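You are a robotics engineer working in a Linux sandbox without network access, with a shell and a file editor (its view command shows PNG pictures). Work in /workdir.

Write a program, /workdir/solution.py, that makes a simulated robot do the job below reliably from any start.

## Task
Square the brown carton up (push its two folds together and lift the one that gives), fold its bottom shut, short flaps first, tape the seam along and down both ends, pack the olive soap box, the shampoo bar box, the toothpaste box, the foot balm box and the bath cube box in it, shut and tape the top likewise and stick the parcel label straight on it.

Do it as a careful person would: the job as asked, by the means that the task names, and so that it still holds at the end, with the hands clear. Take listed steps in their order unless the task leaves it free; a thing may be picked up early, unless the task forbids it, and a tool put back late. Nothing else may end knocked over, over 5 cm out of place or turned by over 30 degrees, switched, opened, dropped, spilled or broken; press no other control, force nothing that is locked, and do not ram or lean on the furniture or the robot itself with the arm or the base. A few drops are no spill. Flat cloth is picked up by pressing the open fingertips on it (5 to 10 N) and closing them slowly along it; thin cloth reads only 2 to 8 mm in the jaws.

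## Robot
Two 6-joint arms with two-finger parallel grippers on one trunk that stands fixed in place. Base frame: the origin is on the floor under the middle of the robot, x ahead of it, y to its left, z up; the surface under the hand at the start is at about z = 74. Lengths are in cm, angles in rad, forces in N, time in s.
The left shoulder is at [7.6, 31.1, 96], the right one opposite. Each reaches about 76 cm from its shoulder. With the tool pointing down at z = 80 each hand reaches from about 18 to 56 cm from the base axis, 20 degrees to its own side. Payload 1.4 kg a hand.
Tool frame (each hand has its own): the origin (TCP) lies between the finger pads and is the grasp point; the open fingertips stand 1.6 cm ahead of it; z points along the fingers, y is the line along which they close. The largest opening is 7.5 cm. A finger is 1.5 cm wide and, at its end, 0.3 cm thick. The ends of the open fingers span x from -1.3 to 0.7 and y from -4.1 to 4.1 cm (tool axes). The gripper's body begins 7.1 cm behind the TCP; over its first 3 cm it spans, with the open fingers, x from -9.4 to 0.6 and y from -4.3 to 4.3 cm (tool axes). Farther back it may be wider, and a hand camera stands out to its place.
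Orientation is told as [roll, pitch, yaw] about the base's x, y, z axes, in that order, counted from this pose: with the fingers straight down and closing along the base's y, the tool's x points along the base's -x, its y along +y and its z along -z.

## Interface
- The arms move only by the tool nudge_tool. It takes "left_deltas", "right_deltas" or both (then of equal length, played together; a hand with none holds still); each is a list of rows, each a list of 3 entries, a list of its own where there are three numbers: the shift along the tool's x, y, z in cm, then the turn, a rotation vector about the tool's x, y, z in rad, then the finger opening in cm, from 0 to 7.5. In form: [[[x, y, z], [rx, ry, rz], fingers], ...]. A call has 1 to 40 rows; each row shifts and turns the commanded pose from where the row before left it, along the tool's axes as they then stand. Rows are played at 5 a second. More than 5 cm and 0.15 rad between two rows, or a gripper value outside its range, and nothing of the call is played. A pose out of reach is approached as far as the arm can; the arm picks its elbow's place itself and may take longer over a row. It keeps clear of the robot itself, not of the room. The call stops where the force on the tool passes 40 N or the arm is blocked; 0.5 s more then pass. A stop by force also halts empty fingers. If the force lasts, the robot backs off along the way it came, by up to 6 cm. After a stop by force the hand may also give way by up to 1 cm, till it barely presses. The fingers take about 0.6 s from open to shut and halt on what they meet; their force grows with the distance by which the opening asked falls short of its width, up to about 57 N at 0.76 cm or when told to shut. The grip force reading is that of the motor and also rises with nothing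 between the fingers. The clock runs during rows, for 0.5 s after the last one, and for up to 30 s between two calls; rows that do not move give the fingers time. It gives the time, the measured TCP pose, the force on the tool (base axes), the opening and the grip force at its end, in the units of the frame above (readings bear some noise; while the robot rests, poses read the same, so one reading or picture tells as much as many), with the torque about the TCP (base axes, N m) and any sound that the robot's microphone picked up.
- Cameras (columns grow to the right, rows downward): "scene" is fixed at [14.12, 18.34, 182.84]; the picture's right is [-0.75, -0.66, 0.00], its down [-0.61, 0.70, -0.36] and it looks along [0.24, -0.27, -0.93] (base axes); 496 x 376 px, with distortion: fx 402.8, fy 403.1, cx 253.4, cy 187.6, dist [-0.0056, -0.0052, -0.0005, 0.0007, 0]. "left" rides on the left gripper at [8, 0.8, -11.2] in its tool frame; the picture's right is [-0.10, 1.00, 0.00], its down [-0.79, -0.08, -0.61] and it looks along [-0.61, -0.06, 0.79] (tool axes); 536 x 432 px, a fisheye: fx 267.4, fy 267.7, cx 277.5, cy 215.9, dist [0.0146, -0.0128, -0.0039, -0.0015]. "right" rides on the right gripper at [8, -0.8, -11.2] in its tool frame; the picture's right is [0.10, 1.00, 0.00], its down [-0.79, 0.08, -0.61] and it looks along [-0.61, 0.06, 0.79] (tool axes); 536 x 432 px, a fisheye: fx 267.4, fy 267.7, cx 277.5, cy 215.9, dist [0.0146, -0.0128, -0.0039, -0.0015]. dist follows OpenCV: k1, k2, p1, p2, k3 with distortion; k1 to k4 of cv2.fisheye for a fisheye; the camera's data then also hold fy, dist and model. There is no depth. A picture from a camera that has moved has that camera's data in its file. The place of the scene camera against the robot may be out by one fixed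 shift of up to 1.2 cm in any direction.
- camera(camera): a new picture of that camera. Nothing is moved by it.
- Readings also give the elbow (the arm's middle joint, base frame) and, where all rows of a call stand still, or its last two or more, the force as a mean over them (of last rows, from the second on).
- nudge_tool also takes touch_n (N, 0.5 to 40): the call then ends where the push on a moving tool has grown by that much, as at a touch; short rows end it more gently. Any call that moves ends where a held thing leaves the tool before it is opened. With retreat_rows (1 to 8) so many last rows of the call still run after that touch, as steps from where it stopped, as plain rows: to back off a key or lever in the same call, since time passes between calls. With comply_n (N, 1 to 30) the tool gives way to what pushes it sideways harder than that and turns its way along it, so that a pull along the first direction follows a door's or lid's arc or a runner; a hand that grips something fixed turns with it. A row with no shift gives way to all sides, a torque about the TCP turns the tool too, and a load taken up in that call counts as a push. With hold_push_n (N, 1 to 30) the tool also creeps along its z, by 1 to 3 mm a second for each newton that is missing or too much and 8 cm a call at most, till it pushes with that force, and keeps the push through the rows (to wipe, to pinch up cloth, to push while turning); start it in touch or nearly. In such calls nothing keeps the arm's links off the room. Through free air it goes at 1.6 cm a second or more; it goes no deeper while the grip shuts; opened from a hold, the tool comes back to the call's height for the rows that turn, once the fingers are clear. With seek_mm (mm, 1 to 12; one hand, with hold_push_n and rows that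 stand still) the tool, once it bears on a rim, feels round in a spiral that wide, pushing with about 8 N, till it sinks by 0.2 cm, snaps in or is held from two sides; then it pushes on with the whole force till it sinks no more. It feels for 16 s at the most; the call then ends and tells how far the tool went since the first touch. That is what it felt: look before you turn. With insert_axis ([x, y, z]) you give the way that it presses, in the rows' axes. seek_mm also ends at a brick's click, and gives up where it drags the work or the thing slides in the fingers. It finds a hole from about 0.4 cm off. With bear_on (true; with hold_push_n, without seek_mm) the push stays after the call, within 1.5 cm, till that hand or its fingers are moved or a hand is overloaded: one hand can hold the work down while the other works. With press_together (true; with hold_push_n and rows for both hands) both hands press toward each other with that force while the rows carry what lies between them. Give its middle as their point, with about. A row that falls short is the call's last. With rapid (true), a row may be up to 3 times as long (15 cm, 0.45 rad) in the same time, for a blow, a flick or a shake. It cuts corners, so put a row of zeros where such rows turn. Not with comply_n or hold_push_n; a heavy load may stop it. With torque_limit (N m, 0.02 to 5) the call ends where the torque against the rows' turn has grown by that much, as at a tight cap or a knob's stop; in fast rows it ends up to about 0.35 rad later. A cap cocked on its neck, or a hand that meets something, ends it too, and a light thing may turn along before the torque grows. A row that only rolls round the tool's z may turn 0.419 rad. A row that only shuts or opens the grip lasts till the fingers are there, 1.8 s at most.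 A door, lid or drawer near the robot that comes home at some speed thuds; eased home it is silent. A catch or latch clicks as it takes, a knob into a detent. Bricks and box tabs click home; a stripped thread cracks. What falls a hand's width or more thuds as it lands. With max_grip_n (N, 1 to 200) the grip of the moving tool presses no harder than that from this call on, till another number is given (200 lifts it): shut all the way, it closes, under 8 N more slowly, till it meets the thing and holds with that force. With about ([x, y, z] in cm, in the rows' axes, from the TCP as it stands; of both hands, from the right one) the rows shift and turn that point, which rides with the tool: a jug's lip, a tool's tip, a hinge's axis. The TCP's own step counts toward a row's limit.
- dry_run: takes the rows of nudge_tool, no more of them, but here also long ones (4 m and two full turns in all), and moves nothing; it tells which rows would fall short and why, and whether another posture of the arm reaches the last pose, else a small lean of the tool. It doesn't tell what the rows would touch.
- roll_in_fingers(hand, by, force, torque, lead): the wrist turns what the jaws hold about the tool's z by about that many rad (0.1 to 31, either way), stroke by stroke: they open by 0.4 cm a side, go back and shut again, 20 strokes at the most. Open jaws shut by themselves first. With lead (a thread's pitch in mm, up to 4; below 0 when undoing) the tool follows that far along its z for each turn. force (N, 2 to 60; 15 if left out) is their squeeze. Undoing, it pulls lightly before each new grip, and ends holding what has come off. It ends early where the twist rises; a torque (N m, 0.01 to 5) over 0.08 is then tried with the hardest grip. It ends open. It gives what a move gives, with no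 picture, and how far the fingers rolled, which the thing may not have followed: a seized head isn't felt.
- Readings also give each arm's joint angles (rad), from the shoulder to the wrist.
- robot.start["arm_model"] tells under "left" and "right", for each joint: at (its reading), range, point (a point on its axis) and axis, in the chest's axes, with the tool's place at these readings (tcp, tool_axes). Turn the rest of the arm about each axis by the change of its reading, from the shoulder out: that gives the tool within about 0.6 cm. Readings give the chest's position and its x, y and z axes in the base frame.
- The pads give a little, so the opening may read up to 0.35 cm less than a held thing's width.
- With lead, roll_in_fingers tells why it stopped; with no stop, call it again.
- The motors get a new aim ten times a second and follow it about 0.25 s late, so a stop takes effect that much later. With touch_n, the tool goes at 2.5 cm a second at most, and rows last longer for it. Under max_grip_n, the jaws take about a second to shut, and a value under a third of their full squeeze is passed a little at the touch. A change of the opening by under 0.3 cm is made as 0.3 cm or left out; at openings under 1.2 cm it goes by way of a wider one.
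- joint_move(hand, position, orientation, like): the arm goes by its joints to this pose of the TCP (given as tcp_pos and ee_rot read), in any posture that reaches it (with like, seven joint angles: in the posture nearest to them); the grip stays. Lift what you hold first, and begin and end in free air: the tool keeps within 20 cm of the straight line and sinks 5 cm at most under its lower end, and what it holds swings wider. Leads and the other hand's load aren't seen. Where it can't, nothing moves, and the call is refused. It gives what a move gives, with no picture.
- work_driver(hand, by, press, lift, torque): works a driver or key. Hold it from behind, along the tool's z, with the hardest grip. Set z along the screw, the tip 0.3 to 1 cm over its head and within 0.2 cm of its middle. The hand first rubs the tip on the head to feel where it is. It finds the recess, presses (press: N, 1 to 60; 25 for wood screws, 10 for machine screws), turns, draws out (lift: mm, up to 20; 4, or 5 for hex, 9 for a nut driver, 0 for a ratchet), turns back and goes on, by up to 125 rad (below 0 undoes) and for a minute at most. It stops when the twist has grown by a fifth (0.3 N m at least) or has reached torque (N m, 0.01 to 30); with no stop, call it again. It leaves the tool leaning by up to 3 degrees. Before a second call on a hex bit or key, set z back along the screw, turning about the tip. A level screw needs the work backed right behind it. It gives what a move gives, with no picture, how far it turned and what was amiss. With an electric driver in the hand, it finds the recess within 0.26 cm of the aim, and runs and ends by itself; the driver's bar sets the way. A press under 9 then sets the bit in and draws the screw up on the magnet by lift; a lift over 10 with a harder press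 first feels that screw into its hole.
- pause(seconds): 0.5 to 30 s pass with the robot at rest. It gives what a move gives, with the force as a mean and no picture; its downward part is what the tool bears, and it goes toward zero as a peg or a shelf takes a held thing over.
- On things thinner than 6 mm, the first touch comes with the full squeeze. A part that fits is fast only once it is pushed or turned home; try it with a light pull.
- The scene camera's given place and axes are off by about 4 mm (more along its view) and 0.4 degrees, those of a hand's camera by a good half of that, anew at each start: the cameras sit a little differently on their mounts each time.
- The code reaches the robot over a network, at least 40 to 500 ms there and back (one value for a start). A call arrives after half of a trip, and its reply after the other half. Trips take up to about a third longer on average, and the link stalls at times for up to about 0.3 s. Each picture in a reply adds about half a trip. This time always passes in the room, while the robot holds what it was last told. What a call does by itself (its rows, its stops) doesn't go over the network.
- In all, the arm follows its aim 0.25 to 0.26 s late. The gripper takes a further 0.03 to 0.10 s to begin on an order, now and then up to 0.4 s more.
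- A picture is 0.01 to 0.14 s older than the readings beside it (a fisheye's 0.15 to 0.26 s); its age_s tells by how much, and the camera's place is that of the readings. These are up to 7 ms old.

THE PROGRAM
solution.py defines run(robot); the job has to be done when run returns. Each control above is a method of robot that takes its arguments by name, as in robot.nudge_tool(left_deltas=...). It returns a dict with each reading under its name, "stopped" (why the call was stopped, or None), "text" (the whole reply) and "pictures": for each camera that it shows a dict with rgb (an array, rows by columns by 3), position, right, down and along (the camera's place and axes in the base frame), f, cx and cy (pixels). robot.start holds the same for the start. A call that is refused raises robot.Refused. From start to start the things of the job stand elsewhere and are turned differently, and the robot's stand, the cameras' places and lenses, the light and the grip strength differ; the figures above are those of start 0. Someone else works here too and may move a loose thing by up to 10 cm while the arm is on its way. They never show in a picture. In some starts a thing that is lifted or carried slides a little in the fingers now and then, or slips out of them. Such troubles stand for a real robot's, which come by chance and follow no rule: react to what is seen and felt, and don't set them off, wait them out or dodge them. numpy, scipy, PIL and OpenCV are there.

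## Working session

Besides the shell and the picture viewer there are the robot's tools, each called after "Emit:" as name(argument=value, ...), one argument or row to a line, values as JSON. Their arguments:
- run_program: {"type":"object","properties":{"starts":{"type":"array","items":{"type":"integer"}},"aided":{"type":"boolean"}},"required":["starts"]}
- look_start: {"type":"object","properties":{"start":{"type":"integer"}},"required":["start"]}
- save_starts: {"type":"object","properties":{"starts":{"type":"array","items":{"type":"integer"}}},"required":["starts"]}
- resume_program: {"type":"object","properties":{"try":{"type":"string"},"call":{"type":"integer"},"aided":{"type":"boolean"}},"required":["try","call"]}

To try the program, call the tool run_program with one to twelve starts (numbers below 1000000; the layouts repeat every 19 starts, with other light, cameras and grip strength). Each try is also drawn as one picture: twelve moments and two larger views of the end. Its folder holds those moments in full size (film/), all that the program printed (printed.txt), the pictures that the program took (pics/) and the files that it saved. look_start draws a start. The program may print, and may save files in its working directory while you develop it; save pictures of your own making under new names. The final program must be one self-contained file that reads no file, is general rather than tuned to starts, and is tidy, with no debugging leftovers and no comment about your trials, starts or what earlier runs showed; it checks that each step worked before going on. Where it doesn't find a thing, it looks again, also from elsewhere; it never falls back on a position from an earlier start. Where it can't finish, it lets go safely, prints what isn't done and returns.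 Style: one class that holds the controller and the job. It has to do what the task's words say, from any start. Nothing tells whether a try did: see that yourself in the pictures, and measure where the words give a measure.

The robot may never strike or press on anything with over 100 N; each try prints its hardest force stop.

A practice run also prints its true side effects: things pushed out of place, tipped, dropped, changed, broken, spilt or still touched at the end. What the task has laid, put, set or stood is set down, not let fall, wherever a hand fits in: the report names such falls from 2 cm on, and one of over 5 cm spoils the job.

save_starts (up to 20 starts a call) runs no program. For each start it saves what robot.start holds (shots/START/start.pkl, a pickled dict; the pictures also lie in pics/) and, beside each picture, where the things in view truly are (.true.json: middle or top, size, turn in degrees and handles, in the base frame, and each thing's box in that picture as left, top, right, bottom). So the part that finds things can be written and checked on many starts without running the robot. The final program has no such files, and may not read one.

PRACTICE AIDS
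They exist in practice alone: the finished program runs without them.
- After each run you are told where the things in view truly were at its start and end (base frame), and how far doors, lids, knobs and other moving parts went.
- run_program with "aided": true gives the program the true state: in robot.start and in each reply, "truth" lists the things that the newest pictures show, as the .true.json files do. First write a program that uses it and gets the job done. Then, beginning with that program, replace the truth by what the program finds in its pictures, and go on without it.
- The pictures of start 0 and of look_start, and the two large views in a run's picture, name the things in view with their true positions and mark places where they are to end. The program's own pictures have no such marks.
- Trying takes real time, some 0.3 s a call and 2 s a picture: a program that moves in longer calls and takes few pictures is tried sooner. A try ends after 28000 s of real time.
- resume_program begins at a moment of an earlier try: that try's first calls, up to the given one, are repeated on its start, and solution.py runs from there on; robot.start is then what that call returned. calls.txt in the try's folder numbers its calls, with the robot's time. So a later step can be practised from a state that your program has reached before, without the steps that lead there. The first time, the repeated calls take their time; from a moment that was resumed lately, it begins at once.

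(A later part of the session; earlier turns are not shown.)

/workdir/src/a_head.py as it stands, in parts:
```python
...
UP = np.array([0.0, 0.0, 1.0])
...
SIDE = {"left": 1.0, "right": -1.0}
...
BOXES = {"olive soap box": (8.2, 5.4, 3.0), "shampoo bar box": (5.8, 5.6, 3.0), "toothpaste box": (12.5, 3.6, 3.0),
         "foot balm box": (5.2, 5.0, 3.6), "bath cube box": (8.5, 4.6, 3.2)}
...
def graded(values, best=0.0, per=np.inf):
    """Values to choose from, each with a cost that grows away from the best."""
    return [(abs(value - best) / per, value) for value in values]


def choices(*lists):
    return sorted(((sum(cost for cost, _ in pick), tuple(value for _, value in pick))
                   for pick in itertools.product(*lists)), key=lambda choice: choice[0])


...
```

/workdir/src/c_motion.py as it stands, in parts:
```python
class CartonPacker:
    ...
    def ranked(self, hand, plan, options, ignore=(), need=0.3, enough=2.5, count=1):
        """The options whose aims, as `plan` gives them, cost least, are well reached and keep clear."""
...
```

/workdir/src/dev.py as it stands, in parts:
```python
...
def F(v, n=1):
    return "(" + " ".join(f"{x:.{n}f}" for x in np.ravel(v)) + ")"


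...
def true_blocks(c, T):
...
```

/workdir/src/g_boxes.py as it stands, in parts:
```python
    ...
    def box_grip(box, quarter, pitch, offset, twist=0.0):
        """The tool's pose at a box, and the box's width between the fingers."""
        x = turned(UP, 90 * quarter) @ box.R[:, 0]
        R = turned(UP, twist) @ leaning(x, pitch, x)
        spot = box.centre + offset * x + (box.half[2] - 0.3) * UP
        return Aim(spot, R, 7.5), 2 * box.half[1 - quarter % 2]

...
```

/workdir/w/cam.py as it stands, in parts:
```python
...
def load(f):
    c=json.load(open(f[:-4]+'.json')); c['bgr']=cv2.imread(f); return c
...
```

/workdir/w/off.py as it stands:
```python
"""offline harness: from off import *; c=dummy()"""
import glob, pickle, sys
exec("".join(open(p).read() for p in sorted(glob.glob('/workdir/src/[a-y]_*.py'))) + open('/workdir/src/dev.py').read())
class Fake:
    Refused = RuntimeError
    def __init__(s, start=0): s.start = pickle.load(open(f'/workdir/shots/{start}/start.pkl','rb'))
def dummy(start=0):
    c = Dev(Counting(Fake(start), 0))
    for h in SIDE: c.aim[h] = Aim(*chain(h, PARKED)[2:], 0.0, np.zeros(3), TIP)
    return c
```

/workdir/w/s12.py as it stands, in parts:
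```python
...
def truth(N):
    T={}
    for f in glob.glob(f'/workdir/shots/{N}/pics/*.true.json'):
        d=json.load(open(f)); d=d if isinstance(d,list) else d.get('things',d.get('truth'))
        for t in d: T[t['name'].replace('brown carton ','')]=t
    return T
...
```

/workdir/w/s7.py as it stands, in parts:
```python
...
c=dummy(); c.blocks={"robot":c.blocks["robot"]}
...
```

View /workdir/w/m2.png

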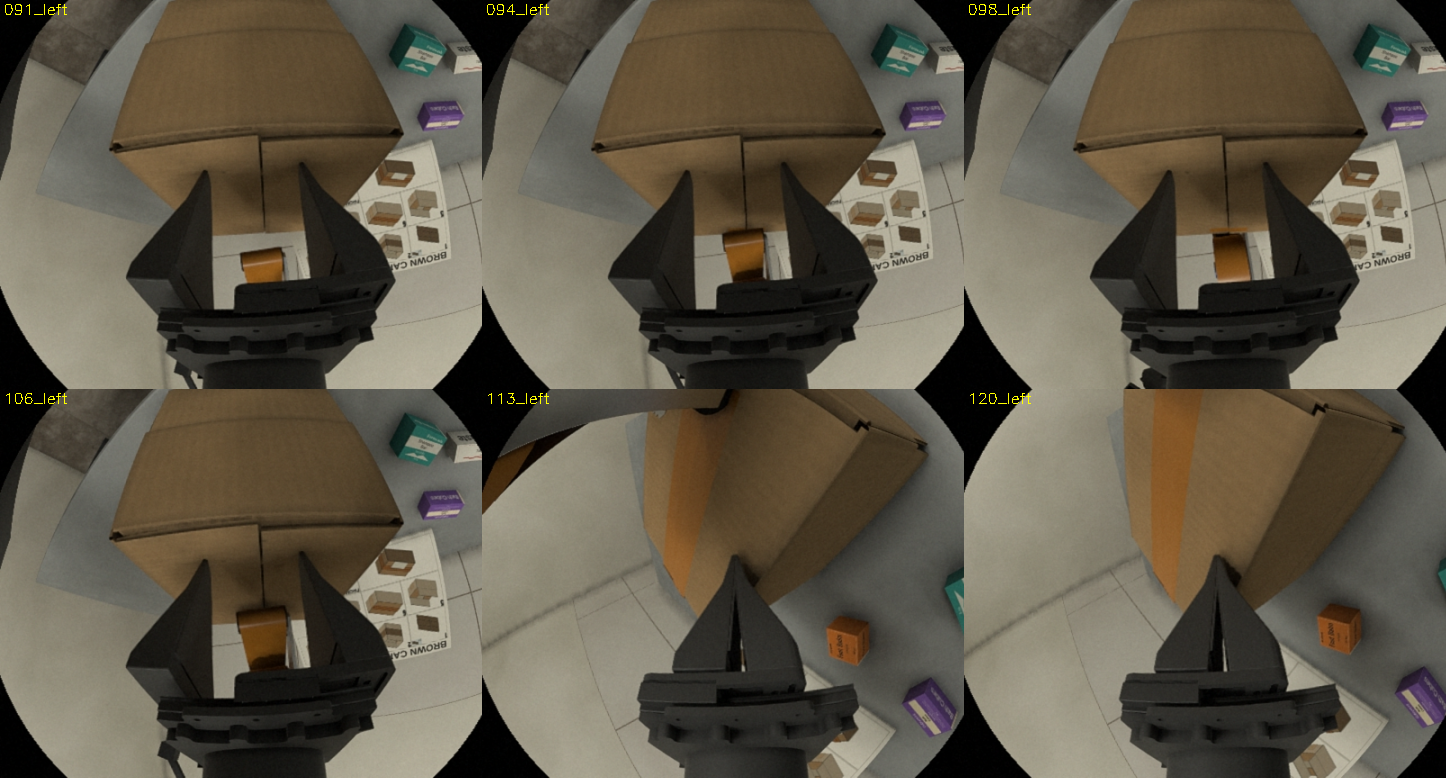

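```bash
cd /workdir/w; sed -n 20,60p s12.py; cat t5.py; ls -la *.png; python3 -c "
import json
print(json.dumps(json.load(open('../shots/11/pics/000_scene.true.json')))[:1500])
print(open('../shots/11/pics/000_scene.json').read())"
```

```text
    cols={'olive':(0,160,0),'shampoo':(160,160,0),'toothpaste':(120,120,120),'foot':(0,140,255),'bath':(160,0,160)}
    for k,t in T.items():
        if 'box' in k: rect(t['centre'],t['yaw'],*t['size'][:2],cols[k.split()[0]],-1)
        elif k=='brown carton':
            u=np.array([np.cos(np.radians(t['yaw'])),np.sin(np.radians(t['yaw']))]); rect(np.array(t['centre'][:2])+8*u,t['yaw'],39,26,(40,90,150),2)
        elif 'centre' in t and 'flap' not in k and 'wall' not in k: rect(t['centre'],t['yaw'],*t['size'][:2],(200,80,0)); cv2.putText(im,k[:14],P(t['centre']),0,0.4,(0,0,0))
    cv2.putText(im,str(N),(5,25),0,0.9,(0,0,0),2); cv2.rectangle(im,(0,0),(559,399),(0,0,0))
    tiles.append(cv2.resize(im,None,fx=.72,fy=.72,interpolation=cv2.INTER_AREA))
  tiles.append(tiles[0]*0+255)
  cv2.imwrite('/workdir/w/m.png',np.vstack([np.hstack(tiles[i:i+4]) for i in range(0,20,4)]))
import sys; sys.path.insert(0,'/workdir/w')
import numpy as np, cv2, json
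from cam import *
tiles=[]
for s in range(19):
    c=load(f'/workdir/shots/{s}/pics/000_scene.png')
    k=3.0
    xs=np.arange(90,-5,-1/k); ys=np.arange(50,-75,-1/k)
    X,Y=np.meshgrid(xs,ys,indexing='ij')
    P=np.stack([X,Y,0*X+74],-1).reshape(-1,3)
    uv=proj(c,P).reshape(X.shape+(2,)).astype(np.float32)
    im=cv2.remap(c['bgr'][...,::-1].copy(),uv[...,0],uv[...,1],cv2.INTER_LINEAR)
    im=(255*(im/255.)**0.7).astype(np.uint8).copy()
    f=lambda x,y:(int((50-y)*k),int((90-x)*k))
    a=np.radians(-32); u=np.array([np.cos(a),np.sin(a)]); n=np.array([-u[1],u[0]]); o=np.array([41,-6])
    cv2.polylines(im,[np.array([f(*(o+i*11.85*u+j*8.35*n)) for i,j in ((1,1),(1,-1),(-1,-1),(-1,1))])],True,(255,0,0),1)
    cv2.polylines(im,[np.array([f(*(o+i*11.85*u+j*n)) for i,j in ((1,8.35),(1,27),(-1,27),(-1,8.35))])],True,(0,255,0),1)
    cv2.line(im,f(*(o+12*u)),f(*(o+25*u)),(255,255,0),2)
    cv2.rectangle(im,f(0,40),f(15,-40),(0,0,255),1)
    cv2.putText(im,str(s),(5,20),0,0.7,(255,255,0),2)
    tiles.append(im)
tiles.append(0*im)
cv2.imwrite('/workdir/w/m.png',np.vstack([np.hstack(tiles[i:i+5]) for i in range(0,20,5)])[...,::-1])
-rw-r--r-- 1 agent agent 2881584 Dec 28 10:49 all0.png
-rw-r--r-- 1 agent agent 2544649 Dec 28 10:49 all1.png
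-rw-r--r-- 1 agent agent 1574304 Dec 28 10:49 board.png
-rw-r--r-- 1 agent agent  460009 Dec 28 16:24 m.png
-rw-r--r-- 1 agent agent 1440038 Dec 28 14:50 m2.png
-rw-r--r-- 1 agent agent 1743287 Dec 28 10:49 r0.png
-rw-r--r-- 1 agent agent 1773325 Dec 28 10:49 s0.png
{"time_s": 0.0, "things": [{"name": "olive soap box", "centre": [27.0, 38.0, 75.5], "size": [8.2, 5.4, 3.0], "yaw": -171.0, "tilt": 0, "foot_top_z": [74.0, 77.0], "box": [186, 282, 221, 320]}, {"name": "brown carton inside", "top": [38.0, 2.5, 82.3], "size": [21.8, 14.8], "yaw": -108.0}, {"name": "shampoo bar box", "centre": [37.7, 25.4, 75.5], "size": [5.8, 5.6, 3.0], "yaw": 52.0, "tilt": 0, "foot_top_z": [74.0, 77.0]}, {"name": "toothpaste box", "centre": [54.0, 18.7, 75.5], "size": [12.5, 3.6, 3.0], "yaw": -9.0, "tilt": 0, "foot_top_z": [74.0, 77.0], "box": [211, 161, 230, 184]}, {"name": "foot balm box", "centre": [49.4, 43.7, 75.8], "size": [5.2, 5.0, 3.6], "yaw": 39.0, "tilt": 0, "foot_top_z": [74.0, 77.6], "box": [135, 224, 162, 251]}, {"name": "bath cube box", "centre": [57.4, 31.6, 75.6], "size": [8.5, 4.6, 3.2], "yaw": 100.0, "tilt": 0, "foot_top_z": [74.0, 77.2], "box": [160, 178, 194, 211]}, {"name": "parcel label", "centre": [66.1, -27.1, 81.5], "size": [7.6, 11.4, 0.0], "yaw": -95.0, "tilt": 0, "foot_top_z": [81.4, 81.6], "box": [322, 57, 362, 96]}, {"name": "brown carton back bottom flap", "centre": [28.6, -11.2, 75.1], "handles": [[24.4, -13.8, 75.1]], "moves": "turns", "axis": [-0.31, -0.95, 0.0], "pivot": [32.5, -12.5, 75.1], "now": 0.0, "shut_open": [90.0, 0.0], "box": [317, 193, 402, 234]}, {"name": "brown carton front bottom flap", "centre": [33.5, 4.0, 74.2], "handles": [[31.6, 8.5, 74.2]], "moves": "turns", "axis": [0.31, 0.95, 0.0], "pivot": [37.4, 2.7
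{"position": [4.51, 35.82, 211.76], "right": [-0.4677, -0.8839, 0.0], "down": [-0.8288, 0.4386, -0.3476], "along": [0.3072, -0.1626, -0.9377], "f": 506.5, "cx": 253.4, "cy": 187.6, "fy": 506.9, "dist": [-0.0056, -0.0052, -0.0005, 0.0007, 0], "model": "radial", "age_s": 0.037}
```

```bash
cd /workdir/w; cp m.png plan.png; python3 t5.py; cp m.png rect.png
```

```text
(no output)
```

View /workdir/w/plan.png

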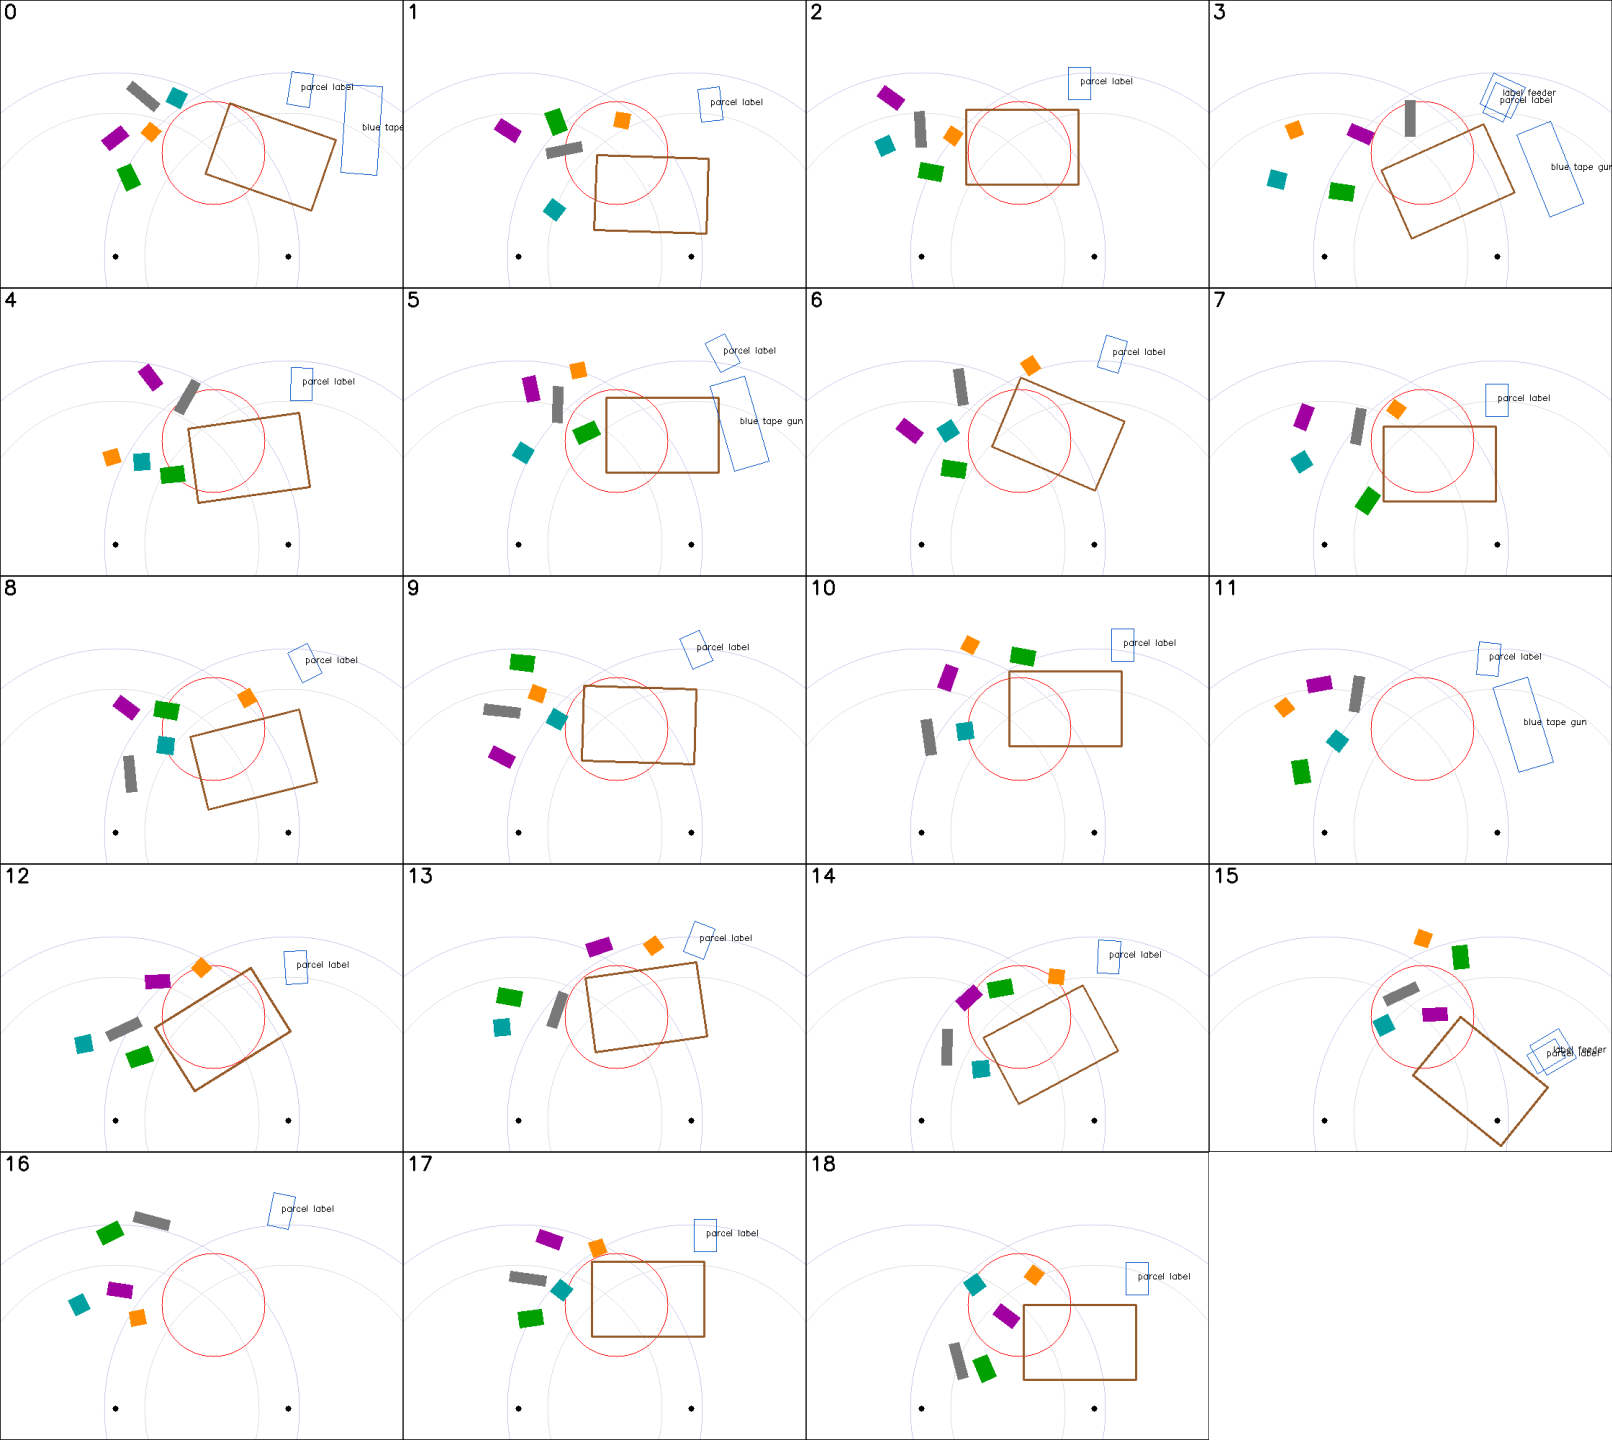

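View /workdir/w/rect.png

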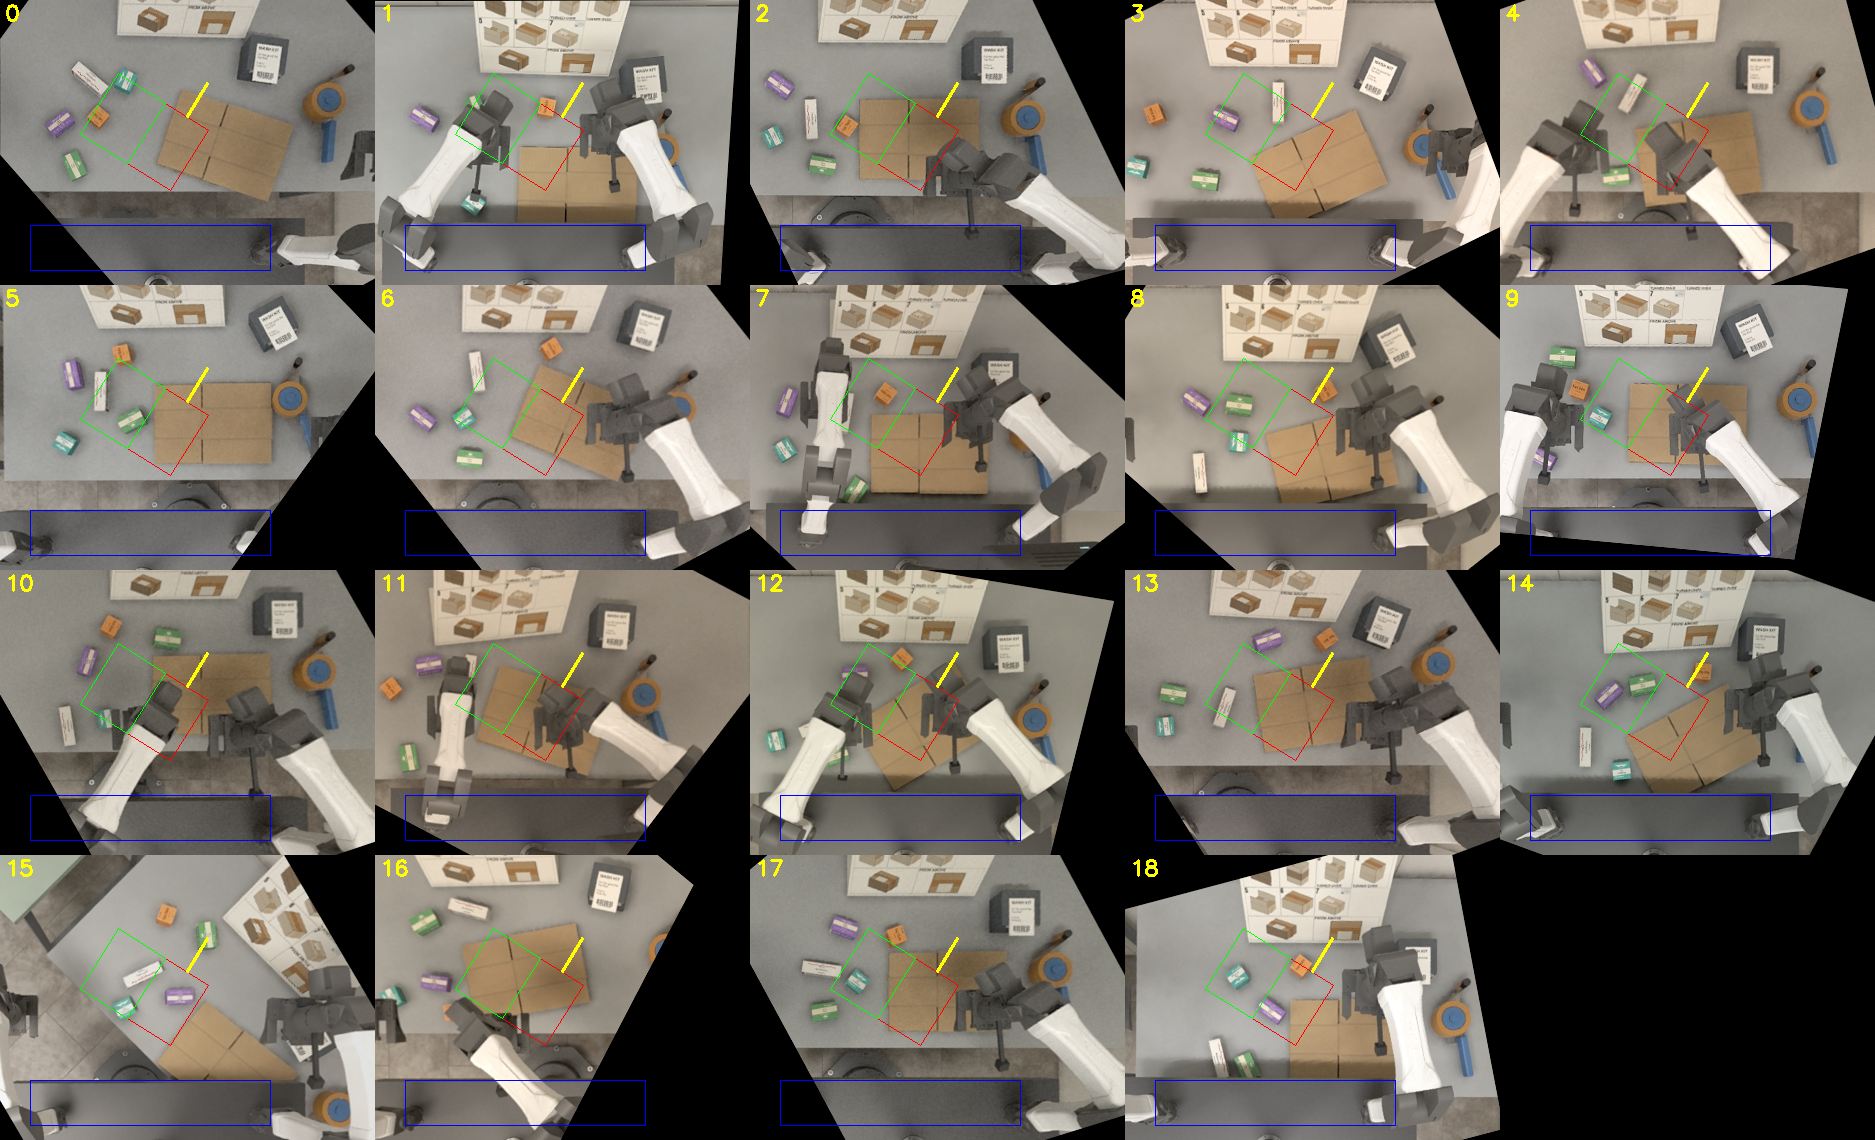

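```bash
cd /workdir/w; cat > s17.py <<'E'
from off import *
from s12 import truth
for N in range(19):
    T=truth(N); c=dummy(N); true_blocks(c,T); out=[]
    for name in BOXES:
        box=c.blocks[name][0]; best={}
        for hand in SIDE:
            r=np.linalg.norm(box.centre[:2]-[6,30*SIDE[hand]])
            if r<52 and hand=="left": best[hand]=(0,); break
            if r>76: continue
            def plan(_,*o):
                aim=c.box_grip(box,*o)[0]
                return [aim._replace(p=aim.p+z*UP) for z in (5,0)]
            spare=min(box.half[0]-1.6,2.6)
            opts=choices(graded((0,1,2,3) if box.half[0]<3 else (0,2)),graded((-20,-30,-40,-50,-55),-20,100),graded((-spare,0,spare),0,10),graded((0,15,-15,28,-28,40,-40),0,25))
            f=c.ranked(hand,plan,opts,(name,),need=0.2,enough=1.0)
            if f: best[hand]=(round(f[0][0],1),*f[0][1])
        if best.get("left",(-9,))[0]<-1.0: out.append((name[:5],[round(float(np.linalg.norm(box.centre[:2]-[6,30*s]))) for s in (1,-1)],{h[0]:F(v) for h,v in best.items()}))
    print(N,*out,sep="\n    ")
E
python3 s17.py
```

```text
0
1
2
3
4
5
6
    ('foot ', [73, 66], {'r': '(-0.3 2.0 -50.0 0.0 0.0)'})
7
8
9
    ('olive', [59, 83], {'l': '(-1.5 2.0 -50.0 0.0 -28.0)'})
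10
    ('olive', [70, 66], {'r': '(-1.8 2.0 -50.0 2.5 -28.0)'})
    ('foot ', [67, 78], {'l': '(-1.1 0.0 -55.0 0.0 15.0)'})
11
12
13
    ('foot ', [77, 62], {'r': '(-0.3 1.0 -40.0 0.0 0.0)'})
    ('bath ', [66, 68], {'l': '(-1.5 2.0 -55.0 2.6 15.0)'})
14
    ('foot ', [69, 52], {'l': '(-1.5 1.0 -55.0 1.0 -15.0)', 'r': '(-0.0 1.0 -20.0 0.0 0.0)'})
15
    ('olive', [74, 58], {'r': '(-0.1 0.0 -30.0 0.0 0.0)'})
    ('foot ', [72, 68], {'r': '(-1.7 2.0 -55.0 1.0 28.0)'})
16
    ('tooth', [66, 80], {})
17
    ('bath ', [60, 76], {'l': '(-1.4 0.0 -50.0 0.0 -28.0)'})
18
```

```bash
cd /workdir && ls src w | head -120 && wc -l src/*
```

```text
src:
a_head.py
c_motion.py
dev.py
e_job.py
f_flaps.py
g_boxes.py

w:
all0.png
all1.png
base.py
board.png
cam.py
dev.py
dry.py
e1.py
e10.py
e11.py
e12.py
e13.py
e14.py
e15.py
e16.py
e17.py
e18.py
e19.py
e2.py
e20.py
e21.py
e22.py
e23.py
e24.py
e25.py
e26.py
e27.py
e28.py
e29.py
e3.py
e30.py
e31.py
e32.py
e33.py
e34.py
e35.py
e36.py
e37.py
e38.py
e4.py
e5.py
e6.py
e7.py
e8.py
e9.py
gun.py
kin.py
look.py
m.png
m2.png
mont.py
off.py
plan.png
r0.png
rect.png
s0.png
s1.py
s10.py
s11.py
s12.py
s13.py
s14.py
s15.py
s16.py
s17.py
s2.py
s3.py
s4.py
s5.py
s6.py
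s7.py
s8.py
s9.py
src_old
t1.py
t2.py
t3.py
t4.py
t5.py
t6.py
  241 src/a_head.py
  322 src/c_motion.py
  165 src/dev.py
  224 src/e_job.py
  278 src/f_flaps.py
  113 src/g_boxes.py
 1343 total
```

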